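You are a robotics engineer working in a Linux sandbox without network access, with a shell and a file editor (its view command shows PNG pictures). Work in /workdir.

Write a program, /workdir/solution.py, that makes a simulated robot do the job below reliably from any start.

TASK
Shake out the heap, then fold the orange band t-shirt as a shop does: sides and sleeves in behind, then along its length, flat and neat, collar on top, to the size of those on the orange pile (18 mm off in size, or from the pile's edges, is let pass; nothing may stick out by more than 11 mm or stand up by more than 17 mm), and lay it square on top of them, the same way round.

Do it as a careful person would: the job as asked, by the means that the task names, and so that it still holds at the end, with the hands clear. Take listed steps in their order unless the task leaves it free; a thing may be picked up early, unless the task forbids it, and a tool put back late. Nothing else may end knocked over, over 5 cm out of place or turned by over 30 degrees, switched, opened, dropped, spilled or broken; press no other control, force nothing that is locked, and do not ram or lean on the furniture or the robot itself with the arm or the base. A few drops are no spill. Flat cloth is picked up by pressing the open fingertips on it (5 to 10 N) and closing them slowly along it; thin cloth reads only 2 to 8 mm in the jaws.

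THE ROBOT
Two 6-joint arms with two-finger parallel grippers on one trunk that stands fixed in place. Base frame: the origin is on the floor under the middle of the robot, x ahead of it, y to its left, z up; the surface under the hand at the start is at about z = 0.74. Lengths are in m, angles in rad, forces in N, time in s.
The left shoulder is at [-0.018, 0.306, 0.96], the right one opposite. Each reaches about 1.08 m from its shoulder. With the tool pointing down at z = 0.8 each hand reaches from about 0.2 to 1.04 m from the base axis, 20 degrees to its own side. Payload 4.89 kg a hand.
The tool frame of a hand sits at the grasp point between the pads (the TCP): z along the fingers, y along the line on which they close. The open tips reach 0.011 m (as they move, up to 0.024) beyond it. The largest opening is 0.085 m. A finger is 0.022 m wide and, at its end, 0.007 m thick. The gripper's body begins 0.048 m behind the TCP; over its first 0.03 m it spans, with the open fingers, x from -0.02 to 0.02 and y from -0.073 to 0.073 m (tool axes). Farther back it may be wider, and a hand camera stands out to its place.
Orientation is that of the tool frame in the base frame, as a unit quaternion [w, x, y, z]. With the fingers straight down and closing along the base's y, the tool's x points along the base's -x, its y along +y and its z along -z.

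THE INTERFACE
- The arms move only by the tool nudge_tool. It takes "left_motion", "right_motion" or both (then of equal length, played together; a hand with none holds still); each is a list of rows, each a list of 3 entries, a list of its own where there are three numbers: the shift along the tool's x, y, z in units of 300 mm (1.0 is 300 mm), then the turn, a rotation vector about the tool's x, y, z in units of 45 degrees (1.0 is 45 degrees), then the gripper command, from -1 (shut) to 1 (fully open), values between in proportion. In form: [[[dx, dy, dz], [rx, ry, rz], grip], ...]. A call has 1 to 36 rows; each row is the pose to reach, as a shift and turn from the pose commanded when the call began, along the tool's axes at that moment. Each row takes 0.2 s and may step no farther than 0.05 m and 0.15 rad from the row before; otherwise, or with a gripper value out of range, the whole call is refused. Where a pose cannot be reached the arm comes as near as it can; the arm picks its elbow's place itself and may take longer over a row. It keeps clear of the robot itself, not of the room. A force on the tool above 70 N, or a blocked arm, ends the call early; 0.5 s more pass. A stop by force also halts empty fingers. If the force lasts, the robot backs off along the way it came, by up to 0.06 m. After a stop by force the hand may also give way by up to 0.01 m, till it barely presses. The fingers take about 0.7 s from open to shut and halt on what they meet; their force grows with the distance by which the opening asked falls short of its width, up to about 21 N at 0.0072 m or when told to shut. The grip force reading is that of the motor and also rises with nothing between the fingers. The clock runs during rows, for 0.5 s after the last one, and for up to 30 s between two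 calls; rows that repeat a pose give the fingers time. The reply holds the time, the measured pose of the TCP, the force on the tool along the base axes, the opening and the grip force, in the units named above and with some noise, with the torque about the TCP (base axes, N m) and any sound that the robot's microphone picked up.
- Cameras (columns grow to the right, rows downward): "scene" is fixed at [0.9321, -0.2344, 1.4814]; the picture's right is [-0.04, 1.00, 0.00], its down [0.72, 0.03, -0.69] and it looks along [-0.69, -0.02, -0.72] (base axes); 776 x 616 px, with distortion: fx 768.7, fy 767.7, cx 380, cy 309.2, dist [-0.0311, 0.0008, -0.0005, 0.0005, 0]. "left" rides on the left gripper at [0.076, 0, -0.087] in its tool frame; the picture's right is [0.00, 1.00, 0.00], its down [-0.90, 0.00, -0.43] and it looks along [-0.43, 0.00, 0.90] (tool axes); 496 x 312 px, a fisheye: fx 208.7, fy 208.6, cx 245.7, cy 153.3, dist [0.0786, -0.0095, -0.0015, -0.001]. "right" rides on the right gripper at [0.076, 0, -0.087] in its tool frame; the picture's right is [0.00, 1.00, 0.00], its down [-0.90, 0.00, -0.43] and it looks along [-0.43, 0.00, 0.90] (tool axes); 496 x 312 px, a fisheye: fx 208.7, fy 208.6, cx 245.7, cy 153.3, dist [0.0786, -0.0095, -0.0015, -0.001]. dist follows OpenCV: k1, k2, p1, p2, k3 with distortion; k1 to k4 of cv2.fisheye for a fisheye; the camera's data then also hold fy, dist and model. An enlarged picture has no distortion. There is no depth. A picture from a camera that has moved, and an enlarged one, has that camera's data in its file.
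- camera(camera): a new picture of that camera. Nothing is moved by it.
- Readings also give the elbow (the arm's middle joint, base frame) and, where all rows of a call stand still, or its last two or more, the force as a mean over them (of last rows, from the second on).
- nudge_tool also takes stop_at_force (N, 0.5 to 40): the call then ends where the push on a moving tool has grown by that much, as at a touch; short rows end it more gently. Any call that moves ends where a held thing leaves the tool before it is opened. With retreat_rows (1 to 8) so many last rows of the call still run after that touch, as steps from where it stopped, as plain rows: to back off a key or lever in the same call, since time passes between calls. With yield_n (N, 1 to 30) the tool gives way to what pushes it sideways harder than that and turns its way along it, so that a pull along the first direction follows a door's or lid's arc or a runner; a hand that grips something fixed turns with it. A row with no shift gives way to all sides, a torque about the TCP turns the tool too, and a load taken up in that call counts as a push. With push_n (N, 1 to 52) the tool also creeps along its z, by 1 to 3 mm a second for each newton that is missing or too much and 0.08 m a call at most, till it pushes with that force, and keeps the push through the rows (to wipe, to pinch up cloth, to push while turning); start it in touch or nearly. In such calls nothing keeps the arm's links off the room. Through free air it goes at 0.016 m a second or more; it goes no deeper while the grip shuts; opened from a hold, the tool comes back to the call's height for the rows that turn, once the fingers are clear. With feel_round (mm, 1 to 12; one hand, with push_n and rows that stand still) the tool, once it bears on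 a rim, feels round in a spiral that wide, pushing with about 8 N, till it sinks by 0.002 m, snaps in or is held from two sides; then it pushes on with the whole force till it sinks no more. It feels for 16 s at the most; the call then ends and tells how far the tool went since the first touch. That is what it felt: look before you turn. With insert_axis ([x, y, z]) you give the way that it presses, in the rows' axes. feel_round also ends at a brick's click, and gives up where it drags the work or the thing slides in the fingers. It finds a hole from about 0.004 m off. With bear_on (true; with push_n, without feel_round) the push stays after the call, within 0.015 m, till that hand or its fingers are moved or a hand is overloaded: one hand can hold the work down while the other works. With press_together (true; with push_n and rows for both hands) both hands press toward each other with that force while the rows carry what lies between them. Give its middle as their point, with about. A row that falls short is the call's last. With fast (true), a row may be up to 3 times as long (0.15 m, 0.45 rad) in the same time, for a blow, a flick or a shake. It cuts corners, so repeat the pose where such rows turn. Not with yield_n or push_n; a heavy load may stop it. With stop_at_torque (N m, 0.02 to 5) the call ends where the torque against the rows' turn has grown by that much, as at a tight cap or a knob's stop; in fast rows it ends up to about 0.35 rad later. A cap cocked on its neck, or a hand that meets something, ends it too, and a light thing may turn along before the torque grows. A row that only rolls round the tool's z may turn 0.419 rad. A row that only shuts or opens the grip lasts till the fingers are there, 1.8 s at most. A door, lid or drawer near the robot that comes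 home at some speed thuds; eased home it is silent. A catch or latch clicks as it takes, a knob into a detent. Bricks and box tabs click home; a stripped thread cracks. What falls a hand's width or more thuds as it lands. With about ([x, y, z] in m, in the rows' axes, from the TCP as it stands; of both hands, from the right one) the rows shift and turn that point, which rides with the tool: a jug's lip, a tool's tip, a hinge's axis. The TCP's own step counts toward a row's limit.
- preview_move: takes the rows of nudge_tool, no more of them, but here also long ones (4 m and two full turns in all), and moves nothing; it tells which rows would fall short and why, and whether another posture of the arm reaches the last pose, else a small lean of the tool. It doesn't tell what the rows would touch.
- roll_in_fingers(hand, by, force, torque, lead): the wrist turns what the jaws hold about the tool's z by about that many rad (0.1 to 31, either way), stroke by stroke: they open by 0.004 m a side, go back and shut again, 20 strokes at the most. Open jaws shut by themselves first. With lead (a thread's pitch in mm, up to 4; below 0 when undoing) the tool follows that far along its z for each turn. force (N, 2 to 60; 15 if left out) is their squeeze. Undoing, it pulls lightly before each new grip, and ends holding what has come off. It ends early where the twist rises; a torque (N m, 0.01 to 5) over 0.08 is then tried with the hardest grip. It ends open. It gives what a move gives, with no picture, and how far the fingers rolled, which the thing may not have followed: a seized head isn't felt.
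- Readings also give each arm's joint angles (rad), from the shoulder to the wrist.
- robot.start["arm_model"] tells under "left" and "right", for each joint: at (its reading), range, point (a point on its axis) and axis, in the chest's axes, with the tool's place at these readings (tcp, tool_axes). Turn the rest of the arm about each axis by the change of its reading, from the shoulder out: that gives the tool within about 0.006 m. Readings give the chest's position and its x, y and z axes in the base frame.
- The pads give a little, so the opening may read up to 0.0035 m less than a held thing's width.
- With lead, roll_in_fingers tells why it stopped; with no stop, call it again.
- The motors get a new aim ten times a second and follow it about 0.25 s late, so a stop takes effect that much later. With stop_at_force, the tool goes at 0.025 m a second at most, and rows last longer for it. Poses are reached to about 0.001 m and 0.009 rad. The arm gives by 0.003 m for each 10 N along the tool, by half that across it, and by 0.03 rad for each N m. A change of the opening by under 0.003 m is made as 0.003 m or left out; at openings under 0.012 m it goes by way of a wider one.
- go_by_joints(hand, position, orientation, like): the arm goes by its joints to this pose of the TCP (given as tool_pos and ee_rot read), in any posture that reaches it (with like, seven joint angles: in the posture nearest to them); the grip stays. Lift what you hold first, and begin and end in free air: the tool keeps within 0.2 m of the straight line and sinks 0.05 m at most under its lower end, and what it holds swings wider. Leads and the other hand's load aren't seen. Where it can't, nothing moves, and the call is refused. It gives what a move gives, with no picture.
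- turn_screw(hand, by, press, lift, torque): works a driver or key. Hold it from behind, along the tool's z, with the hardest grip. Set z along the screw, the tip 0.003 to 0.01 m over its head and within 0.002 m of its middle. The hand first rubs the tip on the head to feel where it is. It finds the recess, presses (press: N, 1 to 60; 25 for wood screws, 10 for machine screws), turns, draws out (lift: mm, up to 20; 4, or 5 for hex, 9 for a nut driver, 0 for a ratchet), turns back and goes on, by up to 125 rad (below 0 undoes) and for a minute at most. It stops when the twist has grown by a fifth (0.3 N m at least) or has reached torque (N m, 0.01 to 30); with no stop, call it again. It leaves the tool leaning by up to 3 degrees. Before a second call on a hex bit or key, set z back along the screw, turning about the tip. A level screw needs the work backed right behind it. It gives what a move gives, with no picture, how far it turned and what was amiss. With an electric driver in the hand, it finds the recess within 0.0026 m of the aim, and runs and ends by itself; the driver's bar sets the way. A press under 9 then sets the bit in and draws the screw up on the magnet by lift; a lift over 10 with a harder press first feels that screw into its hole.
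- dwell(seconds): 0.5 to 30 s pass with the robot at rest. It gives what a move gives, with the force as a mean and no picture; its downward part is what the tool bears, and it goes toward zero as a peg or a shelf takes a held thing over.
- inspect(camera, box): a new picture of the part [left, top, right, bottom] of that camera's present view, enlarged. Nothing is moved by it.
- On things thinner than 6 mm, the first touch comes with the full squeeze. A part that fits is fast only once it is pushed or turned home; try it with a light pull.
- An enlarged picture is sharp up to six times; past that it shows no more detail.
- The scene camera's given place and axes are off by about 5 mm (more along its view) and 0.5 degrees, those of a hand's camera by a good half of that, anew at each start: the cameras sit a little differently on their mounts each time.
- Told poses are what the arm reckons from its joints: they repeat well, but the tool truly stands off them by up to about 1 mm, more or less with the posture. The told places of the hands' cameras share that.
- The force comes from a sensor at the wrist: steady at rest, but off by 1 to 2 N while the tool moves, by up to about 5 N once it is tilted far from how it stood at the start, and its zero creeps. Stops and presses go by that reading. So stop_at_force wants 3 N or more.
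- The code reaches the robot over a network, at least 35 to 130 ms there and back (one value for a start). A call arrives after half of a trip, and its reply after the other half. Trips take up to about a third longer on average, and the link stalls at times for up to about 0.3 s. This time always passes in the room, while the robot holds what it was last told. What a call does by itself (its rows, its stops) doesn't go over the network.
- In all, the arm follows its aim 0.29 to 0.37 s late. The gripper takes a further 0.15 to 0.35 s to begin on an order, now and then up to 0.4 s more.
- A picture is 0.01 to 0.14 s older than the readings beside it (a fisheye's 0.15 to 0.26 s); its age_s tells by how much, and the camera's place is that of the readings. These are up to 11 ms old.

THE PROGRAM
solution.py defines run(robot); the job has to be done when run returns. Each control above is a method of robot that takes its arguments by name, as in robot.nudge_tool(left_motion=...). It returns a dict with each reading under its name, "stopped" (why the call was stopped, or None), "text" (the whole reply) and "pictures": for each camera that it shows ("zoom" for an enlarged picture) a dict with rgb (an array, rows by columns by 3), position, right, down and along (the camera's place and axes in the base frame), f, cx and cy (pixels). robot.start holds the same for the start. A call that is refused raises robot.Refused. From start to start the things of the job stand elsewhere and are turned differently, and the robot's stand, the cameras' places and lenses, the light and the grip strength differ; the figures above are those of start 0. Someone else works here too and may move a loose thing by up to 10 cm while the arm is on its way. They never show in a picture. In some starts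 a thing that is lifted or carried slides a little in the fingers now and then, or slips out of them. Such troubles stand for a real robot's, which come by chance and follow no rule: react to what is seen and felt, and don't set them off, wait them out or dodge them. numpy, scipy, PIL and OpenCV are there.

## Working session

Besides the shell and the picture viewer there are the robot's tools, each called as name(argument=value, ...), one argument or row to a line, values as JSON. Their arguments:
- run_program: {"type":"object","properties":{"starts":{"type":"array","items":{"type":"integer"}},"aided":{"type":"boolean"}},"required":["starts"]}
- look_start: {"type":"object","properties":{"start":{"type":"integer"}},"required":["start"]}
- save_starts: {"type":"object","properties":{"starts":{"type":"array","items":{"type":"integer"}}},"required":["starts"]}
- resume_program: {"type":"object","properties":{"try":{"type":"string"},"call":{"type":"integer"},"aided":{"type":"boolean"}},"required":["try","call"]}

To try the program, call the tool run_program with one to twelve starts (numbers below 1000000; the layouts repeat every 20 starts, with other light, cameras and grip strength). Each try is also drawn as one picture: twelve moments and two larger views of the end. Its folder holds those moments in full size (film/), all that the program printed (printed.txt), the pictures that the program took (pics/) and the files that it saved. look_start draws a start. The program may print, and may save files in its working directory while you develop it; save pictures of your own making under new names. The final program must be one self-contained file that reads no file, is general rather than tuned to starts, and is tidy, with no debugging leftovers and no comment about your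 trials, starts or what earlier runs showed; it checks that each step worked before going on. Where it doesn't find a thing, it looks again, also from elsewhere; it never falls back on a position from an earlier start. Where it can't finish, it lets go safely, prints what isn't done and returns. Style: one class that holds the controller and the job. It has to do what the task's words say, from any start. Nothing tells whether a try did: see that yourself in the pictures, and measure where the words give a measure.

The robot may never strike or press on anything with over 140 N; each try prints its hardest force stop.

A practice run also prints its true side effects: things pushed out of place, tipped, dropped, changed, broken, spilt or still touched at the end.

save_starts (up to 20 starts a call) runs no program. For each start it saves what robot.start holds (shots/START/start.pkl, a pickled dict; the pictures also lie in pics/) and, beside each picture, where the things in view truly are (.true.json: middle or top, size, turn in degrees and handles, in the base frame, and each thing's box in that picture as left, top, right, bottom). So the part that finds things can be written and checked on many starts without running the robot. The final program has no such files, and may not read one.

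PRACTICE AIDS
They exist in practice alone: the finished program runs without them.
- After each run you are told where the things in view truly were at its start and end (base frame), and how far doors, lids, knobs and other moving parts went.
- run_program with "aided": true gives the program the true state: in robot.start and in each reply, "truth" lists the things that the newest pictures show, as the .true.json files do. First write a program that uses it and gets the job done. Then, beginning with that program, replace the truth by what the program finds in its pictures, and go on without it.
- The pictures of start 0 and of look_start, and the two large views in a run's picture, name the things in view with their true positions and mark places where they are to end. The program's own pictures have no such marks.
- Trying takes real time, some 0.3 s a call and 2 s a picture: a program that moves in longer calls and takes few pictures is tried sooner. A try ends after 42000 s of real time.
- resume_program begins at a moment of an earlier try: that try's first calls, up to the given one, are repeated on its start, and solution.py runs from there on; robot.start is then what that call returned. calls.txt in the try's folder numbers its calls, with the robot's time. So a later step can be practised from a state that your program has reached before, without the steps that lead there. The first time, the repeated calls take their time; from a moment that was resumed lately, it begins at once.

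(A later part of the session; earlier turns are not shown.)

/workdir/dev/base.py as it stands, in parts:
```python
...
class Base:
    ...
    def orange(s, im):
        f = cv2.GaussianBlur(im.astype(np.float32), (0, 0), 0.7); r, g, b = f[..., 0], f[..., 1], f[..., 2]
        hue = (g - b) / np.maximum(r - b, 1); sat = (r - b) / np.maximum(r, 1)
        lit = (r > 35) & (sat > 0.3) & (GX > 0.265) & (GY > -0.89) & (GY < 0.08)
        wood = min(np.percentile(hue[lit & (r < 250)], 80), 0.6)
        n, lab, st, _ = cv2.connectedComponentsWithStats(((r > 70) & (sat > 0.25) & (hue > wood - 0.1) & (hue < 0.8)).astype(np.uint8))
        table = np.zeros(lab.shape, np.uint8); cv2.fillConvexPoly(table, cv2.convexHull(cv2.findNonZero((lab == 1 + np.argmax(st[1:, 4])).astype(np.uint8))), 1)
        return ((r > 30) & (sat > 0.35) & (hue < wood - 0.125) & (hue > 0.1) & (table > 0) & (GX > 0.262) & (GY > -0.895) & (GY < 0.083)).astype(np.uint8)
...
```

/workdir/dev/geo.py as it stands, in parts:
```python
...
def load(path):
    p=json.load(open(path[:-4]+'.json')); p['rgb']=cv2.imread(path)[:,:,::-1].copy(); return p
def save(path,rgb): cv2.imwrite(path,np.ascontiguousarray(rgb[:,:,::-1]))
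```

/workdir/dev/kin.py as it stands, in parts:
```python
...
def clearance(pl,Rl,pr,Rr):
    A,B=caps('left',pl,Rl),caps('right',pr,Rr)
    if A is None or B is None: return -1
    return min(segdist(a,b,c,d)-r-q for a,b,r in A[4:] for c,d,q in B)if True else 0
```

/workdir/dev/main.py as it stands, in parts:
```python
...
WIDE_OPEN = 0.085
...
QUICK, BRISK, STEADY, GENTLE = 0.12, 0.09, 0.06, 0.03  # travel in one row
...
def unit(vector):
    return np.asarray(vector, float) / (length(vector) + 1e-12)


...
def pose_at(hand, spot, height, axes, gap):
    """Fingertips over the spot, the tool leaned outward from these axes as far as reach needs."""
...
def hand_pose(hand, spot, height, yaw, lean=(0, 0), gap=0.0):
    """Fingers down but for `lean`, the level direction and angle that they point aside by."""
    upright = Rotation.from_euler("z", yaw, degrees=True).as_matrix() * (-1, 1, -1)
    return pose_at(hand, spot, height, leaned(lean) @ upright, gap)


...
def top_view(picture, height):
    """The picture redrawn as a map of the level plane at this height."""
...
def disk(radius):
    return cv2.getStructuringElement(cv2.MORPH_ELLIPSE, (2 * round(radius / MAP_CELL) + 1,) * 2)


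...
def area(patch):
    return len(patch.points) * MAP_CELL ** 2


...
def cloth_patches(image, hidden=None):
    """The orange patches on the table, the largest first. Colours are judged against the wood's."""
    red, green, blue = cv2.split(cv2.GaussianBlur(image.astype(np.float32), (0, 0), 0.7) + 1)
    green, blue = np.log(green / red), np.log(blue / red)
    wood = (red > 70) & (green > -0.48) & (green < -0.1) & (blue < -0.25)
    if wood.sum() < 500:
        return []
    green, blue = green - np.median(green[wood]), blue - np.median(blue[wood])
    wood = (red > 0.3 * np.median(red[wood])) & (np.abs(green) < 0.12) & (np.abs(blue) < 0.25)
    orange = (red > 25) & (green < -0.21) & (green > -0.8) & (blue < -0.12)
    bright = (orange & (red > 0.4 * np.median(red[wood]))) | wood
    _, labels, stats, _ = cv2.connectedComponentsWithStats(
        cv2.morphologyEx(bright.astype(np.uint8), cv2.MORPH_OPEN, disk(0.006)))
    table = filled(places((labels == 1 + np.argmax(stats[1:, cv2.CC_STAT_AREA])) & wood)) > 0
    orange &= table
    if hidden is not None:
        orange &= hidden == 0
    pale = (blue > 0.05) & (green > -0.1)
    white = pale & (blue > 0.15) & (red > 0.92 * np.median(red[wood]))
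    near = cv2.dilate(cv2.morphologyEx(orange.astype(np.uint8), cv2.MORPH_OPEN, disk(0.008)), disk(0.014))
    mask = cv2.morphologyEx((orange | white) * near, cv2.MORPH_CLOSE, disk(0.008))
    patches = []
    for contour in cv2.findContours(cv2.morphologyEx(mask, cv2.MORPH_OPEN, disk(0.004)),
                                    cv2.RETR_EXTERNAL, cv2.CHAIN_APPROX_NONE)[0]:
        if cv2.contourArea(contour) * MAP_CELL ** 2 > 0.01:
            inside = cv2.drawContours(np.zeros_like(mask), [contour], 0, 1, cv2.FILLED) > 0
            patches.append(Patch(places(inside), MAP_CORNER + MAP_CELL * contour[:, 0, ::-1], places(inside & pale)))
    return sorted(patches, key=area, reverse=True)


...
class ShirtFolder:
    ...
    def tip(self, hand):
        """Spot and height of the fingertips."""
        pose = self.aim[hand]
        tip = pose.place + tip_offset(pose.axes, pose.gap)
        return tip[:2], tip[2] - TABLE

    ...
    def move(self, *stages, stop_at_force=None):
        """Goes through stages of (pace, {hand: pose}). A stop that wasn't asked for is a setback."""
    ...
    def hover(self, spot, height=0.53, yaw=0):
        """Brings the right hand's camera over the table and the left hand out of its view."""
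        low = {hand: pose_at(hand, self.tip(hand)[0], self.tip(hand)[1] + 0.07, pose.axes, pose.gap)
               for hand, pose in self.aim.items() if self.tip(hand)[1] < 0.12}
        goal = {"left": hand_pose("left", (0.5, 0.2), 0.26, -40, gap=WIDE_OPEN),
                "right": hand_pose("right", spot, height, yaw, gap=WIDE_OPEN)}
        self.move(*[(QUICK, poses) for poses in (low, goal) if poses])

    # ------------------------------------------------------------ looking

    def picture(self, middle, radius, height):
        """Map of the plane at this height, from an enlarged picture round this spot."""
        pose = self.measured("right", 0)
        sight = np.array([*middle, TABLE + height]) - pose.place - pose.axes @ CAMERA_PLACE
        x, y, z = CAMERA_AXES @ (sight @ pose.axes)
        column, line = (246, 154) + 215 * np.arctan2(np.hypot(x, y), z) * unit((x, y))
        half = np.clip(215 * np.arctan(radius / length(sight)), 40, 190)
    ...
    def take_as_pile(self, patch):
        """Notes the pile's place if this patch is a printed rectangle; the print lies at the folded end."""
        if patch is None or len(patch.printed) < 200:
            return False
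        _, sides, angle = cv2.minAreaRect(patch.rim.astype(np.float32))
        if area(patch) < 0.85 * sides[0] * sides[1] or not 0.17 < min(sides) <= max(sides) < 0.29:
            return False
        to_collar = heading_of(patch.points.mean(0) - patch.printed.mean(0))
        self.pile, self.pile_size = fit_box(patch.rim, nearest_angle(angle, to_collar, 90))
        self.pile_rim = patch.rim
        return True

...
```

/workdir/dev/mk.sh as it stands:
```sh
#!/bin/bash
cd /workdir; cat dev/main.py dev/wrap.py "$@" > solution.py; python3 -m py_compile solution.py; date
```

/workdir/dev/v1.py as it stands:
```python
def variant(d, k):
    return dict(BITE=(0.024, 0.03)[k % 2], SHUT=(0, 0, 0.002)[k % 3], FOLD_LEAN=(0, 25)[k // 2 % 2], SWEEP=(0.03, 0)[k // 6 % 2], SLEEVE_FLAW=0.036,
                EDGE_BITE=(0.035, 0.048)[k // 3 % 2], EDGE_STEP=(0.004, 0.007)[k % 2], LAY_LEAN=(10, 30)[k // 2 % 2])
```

run_program(
  starts=[240,241,243,249,251,253,258,246],
  aided=true,
)

```text
start 240: the program ran to its end; ended at 20 s after 77 calls; force stops 0; side effects: none; picture: runs/008_start240/film.png
truly, at the start (base frame, m): orange band t-shirt middle [0.519, -0.33, 0.775], its own corners (two of the hem, then the upper outer ends) [[0.438, -0.325, 0.742], [0.514, -0.307, 0.741], [0.536, -0.428, 0.741], [0.458, -0.257, 0.743]], the middle of its top edge [0.61, -0.382, 0.741], 17% lying open; red patch lead middle [0.45, 0.046, 0.743]; red patch plug middle [0.317, 0.031, 0.747], turned -100.0 degrees; red patch plug middle [0.317, 0.059, 0.747], turned -134.0 degrees; folded orange t-shirt middle [0.42, -0.708, 0.771], turned -90.0 degrees; folded orange t-shirt middle [0.429, -0.705, 0.75], turned -93.0 degrees
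truly, at the end (base frame, m): orange band t-shirt middle [0.519, -0.33, 0.775], its own corners (two of the hem, then the upper outer ends) [[0.438, -0.325, 0.742], [0.514, -0.307, 0.741], [0.536, -0.428, 0.741], [0.458, -0.257, 0.743]], the middle of its top edge [0.61, -0.382, 0.741], 17% lying open; red patch lead middle [0.45, 0.046, 0.743]; red patch plug middle [0.317, 0.059, 0.747], turned -134.0 degrees; red patch plug middle [0.317, 0.031, 0.747], turned -100.0 degrees

start 241: the program ran to its end; ended at 33 s after 79 calls; force stops 0; side effects: none; picture: runs/008_start241/film.png
truly, at the start (base frame, m): orange band t-shirt middle [0.502, -0.35, 0.775], its own corners (two of the hem, then the upper outer ends) [[0.582, -0.354, 0.742], [0.506, -0.373, 0.741], [0.485, -0.252, 0.741], [0.562, -0.423, 0.743]], the middle of its top edge [0.41, -0.297, 0.741], 17% lying open; folded orange t-shirt middle [0.45, -0.665, 0.771], turned -83.0 degrees; folded orange t-shirt middle [0.462, -0.655, 0.75], turned -86.0 degrees; red patch lead middle [0.45, 0.046, 0.743]; red patch plug middle [0.317, 0.031, 0.747], turned -100.0 degrees; red patch plug middle [0.317, 0.059, 0.747], turned -134.0 degrees; yellow patch plug middle [0.657, -0.781, 0.747], turned -101.0 degrees; blue patch lead middle [0.451, -0.865, 0.743]; yellow patch plug middle [0.657, -0.809, 0.747], turned -167.0 degrees; blue patch plug middle [0.317, -0.851, 0.747], turned -116.0 degrees; green patch plug middle [0.657, -0.846, 0.747], turned -127.0 degrees
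truly, at the end (base frame, m): orange band t-shirt middle [0.502, -0.35, 0.775], its own corners (two of the hem, then the upper outer ends) [[0.582, -0.354, 0.742], [0.506, -0.373, 0.741], [0.485, -0.252, 0.741], [0.562, -0.423, 0.743]], the middle of its top edge [0.41, -0.297, 0.741], 17% lying open; red patch lead middle [0.45, 0.046, 0.743]; red patch plug middle [0.317, 0.059, 0.747], turned -134.0 degrees; red patch plug middle [0.317, 0.031, 0.747], turned -100.0 degrees

start 243: the program crashed; ended at 11 s after 10 calls; force stops 0; side effects: none; picture: runs/008_start243/film.png
truly, at the start (base frame, m): orange band t-shirt middle [0.519, -0.33, 0.775], its own corners (two of the hem, then the upper outer ends) [[0.438, -0.325, 0.742], [0.514, -0.307, 0.741], [0.536, -0.428, 0.741], [0.458, -0.257, 0.743]], the middle of its top edge [0.61, -0.382, 0.741], 17% lying open; folded orange t-shirt middle [0.45, -0.651, 0.771], turned -73.0 degrees; red patch lead middle [0.45, 0.046, 0.743]; folded orange t-shirt middle [0.46, -0.638, 0.75], turned -75.0 degrees; red patch plug middle [0.317, 0.031, 0.747], turned -100.0 degrees; red patch plug middle [0.317, 0.059, 0.747], turned -134.0 degrees; blue patch plug middle [0.317, -0.851, 0.747], turned -116.0 degrees
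truly, at the end (base frame, m): orange band t-shirt middle [0.519, -0.33, 0.775], its own corners (two of the hem, then the upper outer ends) [[0.438, -0.325, 0.742], [0.514, -0.307, 0.741], [0.536, -0.428, 0.741], [0.458, -0.257, 0.743]], the middle of its top edge [0.61, -0.382, 0.741], 17% lying open; red patch lead middle [0.45, 0.046, 0.743]; red patch plug middle [0.317, 0.059, 0.747], turned -134.0 degrees; red patch plug middle [0.317, 0.031, 0.747], turned -100.0 degrees
Traceback (most recent call last):
  File "solution.py", line 874, in run
    d = Dev(robot); d.find_pile(); d.align_camera(); d.survey(); d.find_pile()
                    ~~~~~~~~~~~^^
  File "solution.py", line 505, in find_pile
    raise Setback("the pile was not found")
<run_path>.Setback: the pile was not found

start 249: the program ran to its end; ended at 19 s after 77 calls; force stops 0; side effects: none; picture: runs/008_start249/film.png
truly, at the start (base frame, m): orange band t-shirt middle [0.502, -0.35, 0.775], its own corners (two of the hem, then the upper outer ends) [[0.582, -0.354, 0.742], [0.506, -0.373, 0.741], [0.485, -0.252, 0.741], [0.562, -0.423, 0.743]], the middle of its top edge [0.41, -0.297, 0.741], 17% lying open; folded orange t-shirt middle [0.429, -0.683, 0.771], turned -96.0 degrees; folded orange t-shirt middle [0.438, -0.685, 0.75], turned -98.0 degrees; red patch lead middle [0.45, 0.046, 0.743]; blue patch lead middle [0.451, -0.865, 0.743]; yellow patch plug middle [0.657, -0.781, 0.747], turned -101.0 degrees; red patch plug middle [0.317, 0.031, 0.747], turned -100.0 degrees; yellow patch plug middle [0.657, -0.809, 0.747], turned -167.0 degrees; red patch plug middle [0.317, 0.059, 0.747], turned -134.0 degrees; blue patch plug middle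 [0.317, -0.851, 0.747], turned -116.0 degrees; green patch plug middle [0.657, -0.846, 0.747], turned -127.0 degrees; blue patch plug middle [0.317, -0.879, 0.747], turned -100.0 degrees; green patch plug middle [0.657, -0.874, 0.747], turned -100.0 degrees
truly, at the end (base frame, m): orange band t-shirt middle [0.502, -0.35, 0.775], its own corners (two of the hem, then the upper outer ends) [[0.582, -0.354, 0.742], [0.506, -0.373, 0.741], [0.485, -0.252, 0.741], [0.562, -0.423, 0.743]], the middle of its top edge [0.41, -0.297, 0.741], 17% lying open; red patch lead middle [0.45, 0.046, 0.743]; red patch plug middle [0.317, 0.059, 0.747], turned -134.0 degrees; red patch plug middle [0.317, 0.031, 0.747], turned -100.0 degrees

start 251: the program ran to its end; ended at 18 s after 71 calls; force stops 0; side effects: none; picture: runs/008_start251/film.png
truly, at the start (base frame, m): orange band t-shirt middle [0.519, -0.33, 0.775], its own corners (two of the hem, then the upper outer ends) [[0.438, -0.325, 0.742], [0.514, -0.307, 0.741], [0.536, -0.428, 0.741], [0.458, -0.257, 0.743]], the middle of its top edge [0.61, -0.382, 0.741], 17% lying open; folded orange t-shirt middle [0.449, -0.678, 0.771], turned -90.0 degrees; folded orange t-shirt middle [0.458, -0.675, 0.75], turned -93.0 degrees; red patch lead middle [0.45, 0.046, 0.743]; yellow patch plug middle [0.657, -0.781, 0.747], turned -101.0 degrees; yellow patch plug middle [0.657, -0.809, 0.747], turned -167.0 degrees; blue patch lead middle [0.451, -0.865, 0.743]; red patch plug middle [0.317, 0.031, 0.747], turned -100.0 degrees; red patch plug middle [0.317, 0.059, 0.747], turned -134.0 degrees; green patch plug middle [0.657, -0.846, 0.747], turned -127.0 degrees; blue patch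 plug middle [0.317, -0.851, 0.747], turned -116.0 degrees; green patch plug middle [0.657, -0.874, 0.747], turned -100.0 degrees; blue patch plug middle [0.317, -0.879, 0.747], turned -100.0 degrees; yellow patch lead middle [0.791, -0.794, 0.743]
truly, at the end (base frame, m): orange band t-shirt middle [0.519, -0.33, 0.775], its own corners (two of the hem, then the upper outer ends) [[0.438, -0.325, 0.742], [0.514, -0.307, 0.741], [0.536, -0.428, 0.741], [0.458, -0.257, 0.743]], the middle of its top edge [0.61, -0.382, 0.741], 17% lying open; red patch lead middle [0.45, 0.046, 0.743]; red patch plug middle [0.317, 0.059, 0.747], turned -134.0 degrees; red patch plug middle [0.317, 0.031, 0.747], turned -100.0 degrees

start 253: the program crashed; ended at 10 s after 10 calls; force stops 0; side effects: none; picture: runs/008_start253/film.png
truly, at the start (base frame, m): orange band t-shirt middle [0.501, -0.35, 0.775], its own corners (two of the hem, then the upper outer ends) [[0.582, -0.354, 0.742], [0.506, -0.373, 0.741], [0.484, -0.252, 0.741], [0.562, -0.423, 0.743]], the middle of its top edge [0.41, -0.297, 0.741], 17% lying open; folded orange t-shirt middle [0.486, -0.629, 0.771], turned -68.0 degrees; folded orange t-shirt middle [0.495, -0.618, 0.75], turned -71.0 degrees; red patch plug middle [0.317, 0.031, 0.747], turned -100.0 degrees; red patch plug middle [0.317, 0.059, 0.747], turned -134.0 degrees; red patch lead middle [0.45, 0.045, 0.743]; blue patch lead middle [0.45, -0.865, 0.743]; yellow patch plug middle [0.657, -0.781, 0.747], turned -101.0 degrees; blue patch plug middle [0.317, -0.851, 0.747], turned -116.0 degrees; yellow patch plug middle [0.657, -0.809, 0.747], turned -167.0 degrees; blue patch plug middle [0.317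, -0.879, 0.747], turned -100.0 degrees; green patch plug middle [0.657, -0.846, 0.747], turned -127.0 degrees
truly, at the end (base frame, m): orange band t-shirt middle [0.501, -0.35, 0.775], its own corners (two of the hem, then the upper outer ends) [[0.582, -0.354, 0.742], [0.506, -0.373, 0.741], [0.484, -0.252, 0.741], [0.562, -0.423, 0.743]], the middle of its top edge [0.41, -0.297, 0.741], 17% lying open; red patch lead middle [0.45, 0.045, 0.743]; red patch plug middle [0.317, 0.059, 0.747], turned -134.0 degrees; red patch plug middle [0.317, 0.031, 0.747], turned -100.0 degrees
Traceback (most recent call last):
  File "solution.py", line 874, in run
    d = Dev(robot); d.find_pile(); d.align_camera(); d.survey(); d.find_pile()
                    ~~~~~~~~~~~^^
  File "solution.py", line 505, in find_pile
    raise Setback("the pile was not found")
<run_path>.Setback: the pile was not found

start 258: the program ran to its end; ended at 21 s after 77 calls; force stops 0; side effects: none; picture: runs/008_start258/film.png
truly, at the start (base frame, m): orange band t-shirt middle [0.502, -0.35, 0.775], its own corners (two of the hem, then the upper outer ends) [[0.582, -0.354, 0.742], [0.506, -0.373, 0.741], [0.485, -0.252, 0.741], [0.562, -0.423, 0.743]], the middle of its top edge [0.41, -0.297, 0.741], 17% lying open; red patch lead middle [0.45, 0.046, 0.743]; folded orange t-shirt middle [0.498, -0.625, 0.771], turned -71.0 degrees; red patch plug middle [0.317, 0.031, 0.747], turned -100.0 degrees; folded orange t-shirt middle [0.507, -0.612, 0.75], turned -74.0 degrees; red patch plug middle [0.317, 0.059, 0.747], turned -134.0 degrees; blue patch plug middle [0.317, -0.851, 0.747], turned -116.0 degrees
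truly, at the end (base frame, m): orange band t-shirt middle [0.502, -0.35, 0.775], its own corners (two of the hem, then the upper outer ends) [[0.582, -0.354, 0.742], [0.506, -0.373, 0.741], [0.485, -0.252, 0.741], [0.562, -0.423, 0.743]], the middle of its top edge [0.41, -0.297, 0.741], 17% lying open; red patch lead middle [0.45, 0.046, 0.743]; red patch plug middle [0.317, 0.059, 0.747], turned -134.0 degrees; red patch plug middle [0.317, 0.031, 0.747], turned -100.0 degrees

start 246: the program ran to its end; ended at 23 s after 77 calls; force stops 0; side effects: none; picture: runs/008_start246/film.png
truly, at the start (base frame, m): orange band t-shirt middle [0.502, -0.35, 0.775], its own corners (two of the hem, then the upper outer ends) [[0.582, -0.354, 0.742], [0.506, -0.373, 0.741], [0.485, -0.252, 0.741], [0.562, -0.423, 0.743]], the middle of its top edge [0.41, -0.297, 0.741], 17% lying open; folded orange t-shirt middle [0.476, -0.624, 0.771], turned -110.0 degrees; red patch lead middle [0.45, 0.046, 0.743]; folded orange t-shirt middle [0.486, -0.622, 0.75], turned -112.0 degrees; red patch plug middle [0.317, 0.031, 0.747], turned -100.0 degrees; red patch plug middle [0.317, 0.059, 0.747], turned -134.0 degrees; yellow patch plug middle [0.657, -0.781, 0.747], turned -101.0 degrees; yellow patch plug middle [0.657, -0.809, 0.747], turned -167.0 degrees
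truly, at the end (base frame, m): orange band t-shirt middle [0.502, -0.35, 0.775], its own corners (two of the hem, then the upper outer ends) [[0.582, -0.354, 0.742], [0.506, -0.373, 0.741], [0.485, -0.252, 0.741], [0.562, -0.423, 0.743]], the middle of its top edge [0.41, -0.297, 0.741], 17% lying open; red patch lead middle [0.45, 0.046, 0.743]; red patch plug middle [0.317, 0.059, 0.747], turned -134.0 degrees; red patch plug middle [0.317, 0.031, 0.747], turned -100.0 degrees
```

```bash
cd /workdir; for k in 240 241 249 251 258 246; do echo == $k; grep "  pile" runs/008_start$k/log.txt; grep -c PREV runs/008_start$k/log.txt;  grep PREV runs/008_start$k/log.txt | grep -i "short\|REFUS" | cut -c1-600; done; grep PREV runs/008_start240/log.txt | head -3; ls runs/008_start243/pics
```

```text
== 240
    pile [-2.  0.] -0.5 [0.208 0.227] shift [0. 0. 0.]
    pile [-2.  3.] -1.2 [0.207 0.227] shift [0. 0. 0.]
    pile [-2.  2.] -0.6 [0.208 0.227] shift [-0.0015 -0.0004  0.    ]
63
PREV 61 hover<look_down 8 left hand would fall short: row 1, 2, 3, 4, 5 (row 1: the arm would meet the other arm; short by 0.194 m and 0.349 rad; another posture of the arm reaches the last pose) / right hand would fall short: row 1 (row 1: the arm would meet the other arm; short by 0.148 m and 0.349 rad; another posture of the arm reaches the last pose)
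== 241
    pile [-6.  5.] -0.9 [0.205 0.225] shift [0. 0. 0.]
    pile [3. 3.] -0.9 [0.204 0.226] shift [0. 0. 0.]
    pile [-3.  3.] -1.1 [0.205 0.225] shift [0.0011 0.0046 0.    ]
57
== 249
    pile [-5.  9.] -0.1 [0.205 0.227] shift [0. 0. 0.]
    pile [-1. -6.] -0.1 [0.205 0.228] shift [0. 0. 0.]
    pile [0. 1.] 0.1 [0.205 0.227] shift [0.0076 0.0028 0.    ]
63
PREV 3 hover<look_down 5 right hand would fall short: row 5 (row 5: joint 6 at its end (1 is at the shoulder); short by 0.004 m and 1.152 rad; another posture of the arm reaches the last pose)
== 251
    pile [-4.  5.] -1.3 [0.208 0.228] shift [0. 0. 0.]
    pile [-1.  4.] -2.1 [0.207 0.227] shift [0. 0. 0.]
    pile [1. 4.] -0.9 [0.208 0.229] shift [0.0007 0.0012 0.    ]
57
PREV 3 hover<look_down 5 right hand would fall short: row 5 (row 5: joint 6 at its end (1 is at the shoulder); short by 0.005 m and 1.082 rad; another posture of the arm reaches the last pose)
== 258
    pile [-3.  3.] 0.3 [0.206 0.226] shift [0. 0. 0.]
    pile [-2.  1.] 0.4 [0.206 0.228] shift [0. 0. 0.]
    pile [-2.  1.] 0.5 [0.207 0.228] shift [0.0011 0.0003 0.    ]
63
== 246
    pile [-2.  3.] -0.1 [0.207 0.229] shift [0. 0. 0.]
    pile [3. 2.] -1.1 [0.21  0.228] shift [0. 0. 0.]
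    pile [ 4. -0.] -0.2 [0.208 0.23 ] shift [-0.0004  0.0025  0.    ]
63
PREV 3 hover<look_down 5 right hand would fall short: row 5 (row 5: joint 6 at its end (1 is at the shoulder); short by 0.003 m and 0.942 rad; another posture of the arm reaches the last pose)
PREV 0 hover<find_pile 3 every row is in reach
PREV 1 hover<look_down 2 every row is in reach
PREV 2 hover<align_camera 5 every row is in reach
000_left.json
000_left.png
000_right.json
000_right.png
000_scene.json
000_scene.png
002_zoom.json
002_zoom.png
004_zoom.json
004_zoom.png
007_zoom.json
007_zoom.png
009_zoom.json
009_zoom.png
011_zoom.json
011_zoom.png
```

```bash
cd /workdir && cat dev/tv.py; cat > dev/tp.py <<'E'
import sys,glob,numpy as np,cv2
sys.path.insert(0,'/workdir/dev')
from geo import *; import main as M
out=[]
for f in sys.argv[1:]:
    p=load(f); im=M.top_view(p,0.03); P=M.cloth_patches(im); im=im.copy()
    for q in P:
        cv2.polylines(im,[((q.rim-M.MAP_CORNER)/M.MAP_CELL)[:,::-1].astype(np.int32)],True,(0,255,0))
        for x,y in ((q.printed-M.MAP_CORNER)/M.MAP_CELL).astype(int): im[x,y]=(0,0,255)
        _,s,a=cv2.minAreaRect(q.rim.astype('f4')); print(f,round(M.area(q),4),len(q.printed),np.round(s,3),round(M.area(q)/s[0]/s[1],2))
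    out.append(im[:350,:500])
save('/workdir/dev/o.png',np.vstack([np.hstack(out[i:i+2]) for i in range(0,len(out),2)]))
E
python3 dev/tp.py runs/008_start243/pics/002_zoom.png runs/008_start243/pics/011_zoom.png runs/008_start253/pics/002_zoom.png runs/008_start253/pics/011_zoom.png
```

```text
import sys,time,numpy as np,cv2; sys.path.insert(0,'/workdir/dev')
from main import *; from geo import load,save; from data import surveys
import glob,json
out=[]; run=sys.argv[1]; lo,hi=int(sys.argv[2]),int(sys.argv[3])
def px(p): return tuple(int(v) for v in ((np.asarray(p)-MAP_CORNER)/MAP_CELL)[::-1])
k=0
for tag,path,T,act in surveys(run):
    p=load(path)
    if p['position'][2]<1.2: continue
    k+=1
    if not lo<=k<hi: continue
    for f in glob.glob(f'/workdir/shots/{int(tag[:3])%20}/pics/*true.json'):
        for t in json.load(open(f))['things']:
            if 'folded' in t['name']: pile=Frame(np.array(t['centre'][:2]),t['yaw']+90)
    hid=cv2.dilate(filled(to_world(pile,[(.112,.125),(-.112,.125),(-.112,-.125),(.112,-.125)])),disk(0.022))
    t0=time.time(); im=top_view(p,0.004); P=cloth_patches(im,hid); t1=time.time(); txt=tag
    if P:
        S=P[0]
        for q in S.rim: im[px(q)[::-1]]=(0,255,0)
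        for q in S.printed: im[px(q)[::-1]]=(0,0,255)
        F=find_hem(S) if area(S)>0.09 else None; t2=time.time()
        if F:
            for q in to_world(F,along_line(LOWER_BODY)): cv2.circle(im,px(q),2,(0,255,255),-1)
            for s in (1,-1): cv2.circle(im,px(sleeve_tip(S,F,s)),7,(255,0,255),2)
            txt+=' '+'DU'[int(face_up(S,F))]+' '+' '.join('%d/%d'%tuple(1000*np.array(side_flaws(S,F,s))) for s in (1,-1))
        else:
            for i,(e,o) in enumerate(corners_of(S)): cv2.line(im,px(e),px(e+0.04*o),(255,255,0) if i else (255,0,0),3)
        txt+=' %.3f'%area(S)
    im=cv2.resize(im[20:420,130:570],None,fx=0.55,fy=0.55,interpolation=cv2.INTER_AREA); cv2.putText(im,txt,(3,212),0,0.42,(255,255,255),1); out.append(im)
print(k,t1-t0,t2-t1)
out+=[out[0]*0]*(-len(out)%8); save('/workdir/dev/o.png',np.vstack([np.hstack(out[i:i+8]) for i in range(0,len(out),8)]))
runs/008_start243/pics/002_zoom.png 0.0458 2010 [0.243 0.228] 0.83
runs/008_start243/pics/002_zoom.png 0.0291 55 [0.172 0.22 ] 0.77
runs/008_start243/pics/011_zoom.png 0.046 1961 [0.236 0.234] 0.83
runs/008_start243/pics/011_zoom.png 0.0288 139 [0.178 0.218] 0.74
runs/008_start253/pics/002_zoom.png 0.044 2068 [0.238 0.222] 0.83
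runs/008_start253/pics/002_zoom.png 0.0273 468 [0.165 0.22 ] 0.75
runs/008_start253/pics/011_zoom.png 0.0444 2067 [0.238 0.227] 0.82
runs/008_start253/pics/011_zoom.png 0.0269 425 [0.164 0.22 ] 0.75
```

View /workdir/dev/o.png

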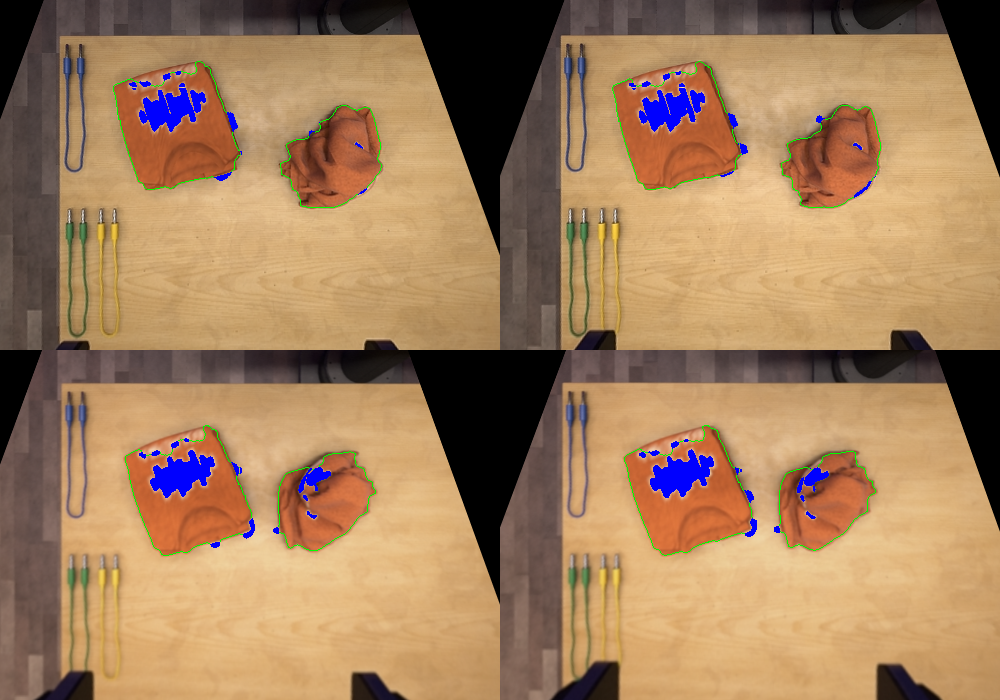

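```bash
cd /workdir && python3 - <<'E'
s=open('dev/main.py').read()
old=s[s.index("    pale = (blue > 0.05)"):s.index("    patches = []\n")]
new='''    pale = (blue > 0.05) & (green > -0.1)
    inked = (green < -0.12) | (pale & (blue > 0.15) & (red > 0.92 * np.median(red[wood])))
    solid = cv2.morphologyEx(orange.astype(np.uint8), cv2.MORPH_OPEN, disk(0.008))
    between = cv2.morphologyEx(solid, cv2.MORPH_CLOSE, disk(0.04))
    mask = cv2.morphologyEx((orange * cv2.dilate(solid, disk(0.014))) | (inked * between), cv2.MORPH_CLOSE, disk(0.008))
'''
s=s.replace(old,new)
s=s.replace("if area(patch) < 0.85 * sides[0] * sides[1]","if area(patch) < 0.8 * sides[0] * sides[1]")
open('dev/main.py','w').write(s)
E
time python3 dev/tp.py runs/008_start243/pics/002_zoom.png runs/008_start253/pics/002_zoom.png runs/008_start241/pics/004_zoom.png runs/008_start251/pics/004_zoom.png  runs/008_start246/pics/004_zoom.png runs/008_start258/pics/004_zoom.png
```

```text
runs/008_start243/pics/002_zoom.png 0.0441 1699 [0.232 0.216] 0.88
runs/008_start243/pics/002_zoom.png 0.029 21 [0.165 0.226] 0.78
runs/008_start253/pics/002_zoom.png 0.0423 1760 [0.227 0.213] 0.88
runs/008_start253/pics/002_zoom.png 0.0273 436 [0.166 0.207] 0.79
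runs/008_start241/pics/004_zoom.png 0.0266 56 [0.157 0.221] 0.77
runs/008_start241/pics/004_zoom.png 0.0253 248 [0.156 0.258] 0.63
runs/008_start251/pics/004_zoom.png 0.0436 1330 [0.208 0.232] 0.9
runs/008_start246/pics/004_zoom.png 0.0431 1482 [0.212 0.231] 0.88
runs/008_start246/pics/004_zoom.png 0.0151 139 [0.171 0.107] 0.82
runs/008_start258/pics/004_zoom.png 0.0423 1505 [0.229 0.214] 0.86
runs/008_start258/pics/004_zoom.png 0.0143 137 [0.168 0.104] 0.82
real	0m0.863s
user	0m0.993s
sys	0m0.080s
```

View /workdir/dev/o.png

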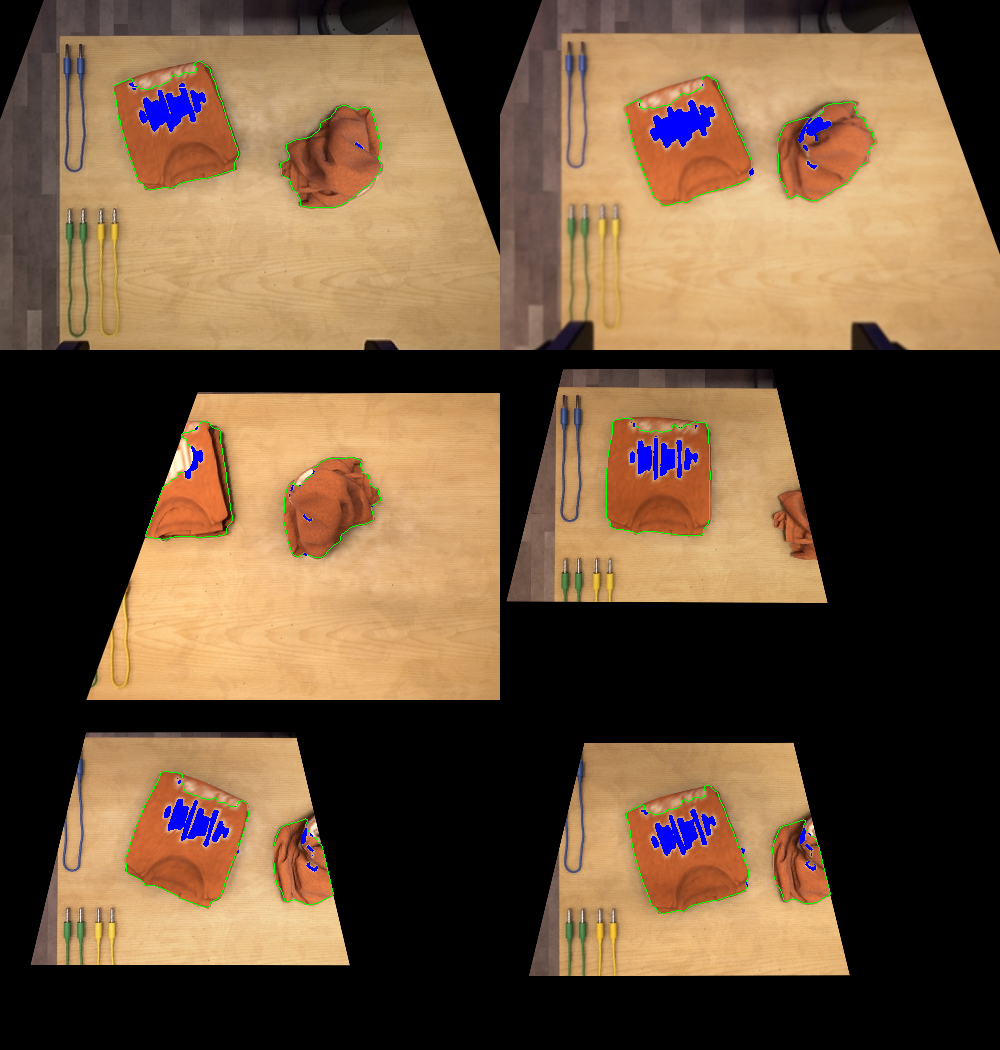

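```bash
cd /workdir && python3 - <<'E'
s=open('dev/main.py').read()
old=s[s.index("    pale = (blue > 0.05)"):s.index("    patches = []\n")]
new='''    pale = (blue > 0.05) & (green > -0.1)
    inked = (green < -0.1) | (pale & (blue > 0.15) & (red > 0.92 * np.median(red[wood])))
    near = cv2.dilate(cv2.morphologyEx(orange.astype(np.uint8), cv2.MORPH_OPEN, disk(0.008)), disk(0.024))
    mask = cv2.morphologyEx(orange * near, cv2.MORPH_CLOSE, disk(0.008))
    mask = cv2.morphologyEx(mask | (inked * cv2.morphologyEx(mask, cv2.MORPH_CLOSE, disk(0.03))), cv2.MORPH_CLOSE, disk(0.008))
'''
s=s.replace(old,new)
open('dev/main.py','w').write(s)
E
time python3 dev/tp.py runs/008_start243/pics/002_zoom.png runs/008_start253/pics/002_zoom.png runs/008_start241/pics/002_zoom.png runs/008_start251/pics/004_zoom.png  runs/008_start246/pics/004_zoom.png runs/008_start258/pics/004_zoom.png
```

```text
runs/008_start243/pics/002_zoom.png 0.047 1923 [0.235 0.216] 0.93
runs/008_start243/pics/002_zoom.png 0.0291 22 [0.165 0.226] 0.78
runs/008_start253/pics/002_zoom.png 0.0451 1987 [0.231 0.211] 0.92
runs/008_start253/pics/002_zoom.png 0.0275 455 [0.166 0.207] 0.8
runs/008_start241/pics/002_zoom.png 0.0452 1898 [0.229 0.213] 0.93
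runs/008_start241/pics/002_zoom.png 0.0274 393 [0.165 0.208] 0.8
runs/008_start251/pics/004_zoom.png 0.0458 1422 [0.208 0.234] 0.94
runs/008_start246/pics/004_zoom.png 0.0457 1596 [0.211 0.233] 0.93
runs/008_start246/pics/004_zoom.png 0.0153 166 [0.172 0.107] 0.83
runs/008_start258/pics/004_zoom.png 0.0447 1634 [0.23  0.209] 0.93
runs/008_start258/pics/004_zoom.png 0.0146 181 [0.17  0.103] 0.83
real	0m0.887s
user	0m0.997s
sys	0m0.100s
```

View /workdir/dev/o.png

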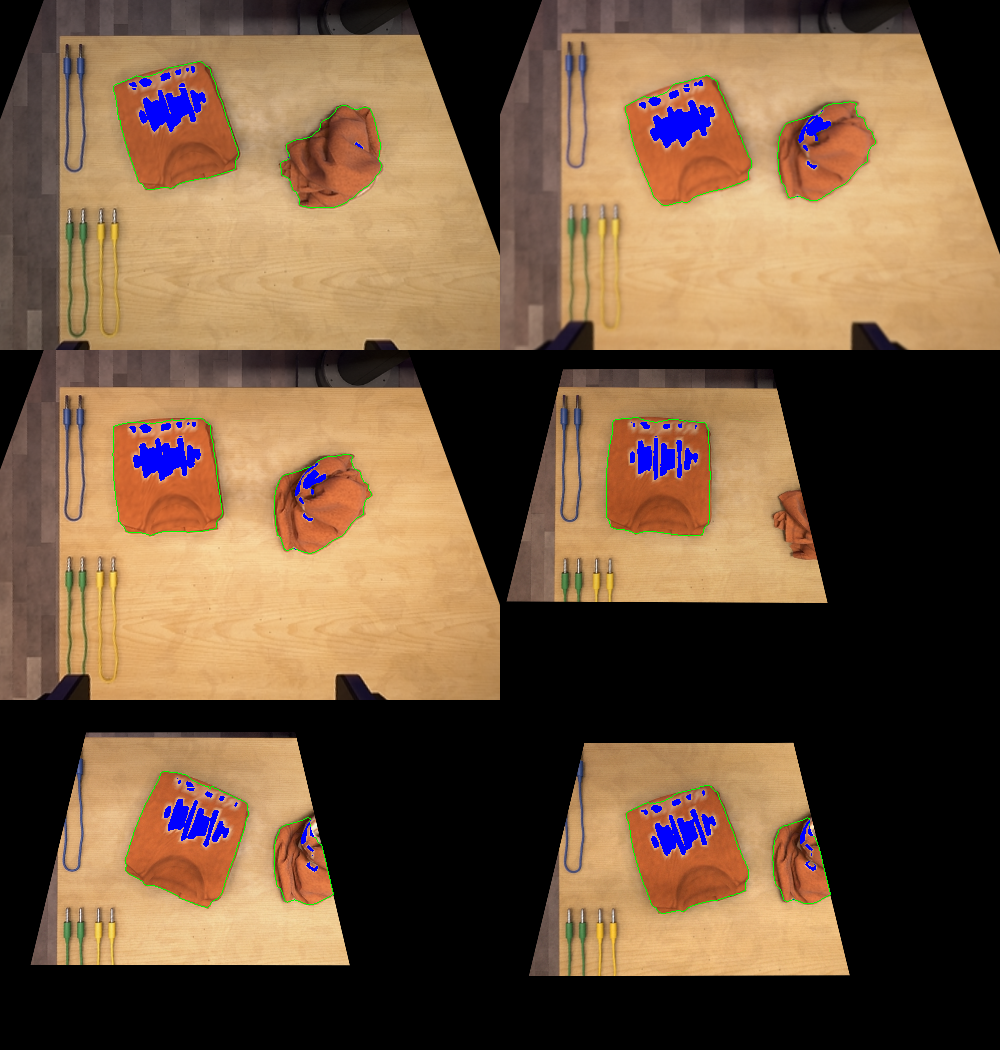

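```bash
cd /workdir && python3 - <<'E'
s=open('dev/main.py').read()
s=s.replace("if area(patch) < 0.8 * sides[0] * sides[1] or not 0.17 <","if area(patch) < 0.86 * sides[0] * sides[1] or not 0.185 <")
old=s[s.index("        low = {hand: pose_at(hand, self.tip(hand)[0], self.tip(hand)[1] + 0.07"):s.index("    # ------------------------------------------------------------ looking")]
new='''        goal = {"left": hand_pose("left", (0.5, 0.2), 0.26, -40, gap=WIDE_OPEN),
                "right": hand_pose("right", spot, height, yaw, gap=WIDE_OPEN)}
        rise = {}
        for hand, pose in self.aim.items():
            here, level = self.tip(hand)
            if level < 0.12:
                rise[hand] = pose_at(hand, here + 0.04 * unit(goal[hand].place[:2] - here), level + 0.07, pose.axes, pose.gap)
        self.move(*[(QUICK, poses) for poses in (rise, goal) if poses])

'''
s=s.replace(old,new)
open('dev/main.py','w').write(s)
E
./dev/mk.sh dev/v1.py; python3 dev/mock.py 300 301 303 309 311 2>&1 | cut -c1-420; python3 - <<'E'
import pickle,sys; sys.path.insert(0,'/workdir/dev')
from kin import *
for k in (300,301,303,309,311):
    rec=pickle.load(open(f'/tmp/mock/m_start{k}/rec.pkl','rb'))
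    for who,both in rec[-5:-1]:
        print(k,who,[int(1000*clearance(*b['left'][:2],*b['right'][:2])) for b in both][-14:], np.round(both[-1]['left'][1][:,2],2))
E
python3 dev/tv.py 005 0 48
```

```text
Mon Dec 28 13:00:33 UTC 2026
300 t 139.4 .122SSffLP []
301 t 123.8 .122SffLP []
303 t 138.6 .122SSffLP []
309 t 137.0 .122SSffLP []
311 t 122.4 .122SffLP []
300 stack<stack [35, 30, 42, 53, 62, 70, 86, 95, 100, 106, 107, 111, 117, 126] [ 0.23 -0.63 -0.74]
300 stack<stack [123, 124, 124, 125, 126, 127, 125, 114, 104, 91, 83, 80, 81, 76] [-0.18 -0.86 -0.48]
300 let_go<stack [76, 68, 57, 50, 39, 29, 23] [-0.18 -0.86 -0.48]
300 hover<look_down [30, 17, 64, 140, 225, 314, 408, 498] [ 0. -0. -1.]
301 stack<stack [36, 35, 30, 40, 50, 56, 64, 79, 95, 101, 106, 109, 116, 127] [ 0.27 -0.62 -0.73]
301 stack<stack [122, 121, 121, 121, 121, 121, 121, 121, 121, 111, 104, 95, 86, 67] [-0.2  -0.67 -0.72]
301 let_go<stack [67, 60, 51, 43, 34, 26, 24] [-0.2  -0.67 -0.72]
301 hover<look_down [48, 48, 82, 149, 229, 316, 407, 493] [ 0.  0. -1.]
303 stack<stack [37, 35, 33, 32, 43, 48, 52, 56, 70, 88, 107, 112, 118, 126] [ 0.3  -0.59 -0.75]
303 stack<stack [124, 122, 122, 121, 121, 121, 121, 122, 112, 101, 94, 85, 76, 58] [-0.16 -0.66 -0.73]
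303 let_go<stack [58, 51, 42, 34, 26, 18, 17] [-0.16 -0.66 -0.73]
303 hover<look_down [42, 45, 79, 146, 227, 314, 406, 490] [ 0. -0. -1.]
309 stack<stack [33, 32, 48, 57, 67, 78, 93, 93, 97, 103, 104, 108, 114, 123] [ 0.23 -0.63 -0.75]
309 stack<stack [122, 121, 121, 121, 121, 121, 121, 122, 123, 123, 117, 107, 100, 84] [-0.21 -0.7  -0.68]
309 let_go<stack [84, 78, 70, 64, 56, 49, 45] [-0.21 -0.7  -0.68]
309 hover<look_down [54, 48, 92, 160, 238, 322, 411, 494] [ 0. -0. -1.]
311 stack<stack [33, 32, 46, 56, 64, 74, 92, 94, 97, 103, 105, 109, 116, 125] [ 0.25 -0.62 -0.74]
311 stack<stack [122, 120, 120, 120, 121, 122, 123, 125, 127, 129, 120, 112, 108, 95] [-0.19 -0.73 -0.66]
311 let_go<stack [95, 89, 81, 74, 67, 60, 56] [-0.19 -0.73 -0.66]
311 hover<look_down [52, 51, 97, 163, 240, 323, 411, 495] [-0.  0. -1.]
87 0.04001021385192871 0.0018644332885742188
```

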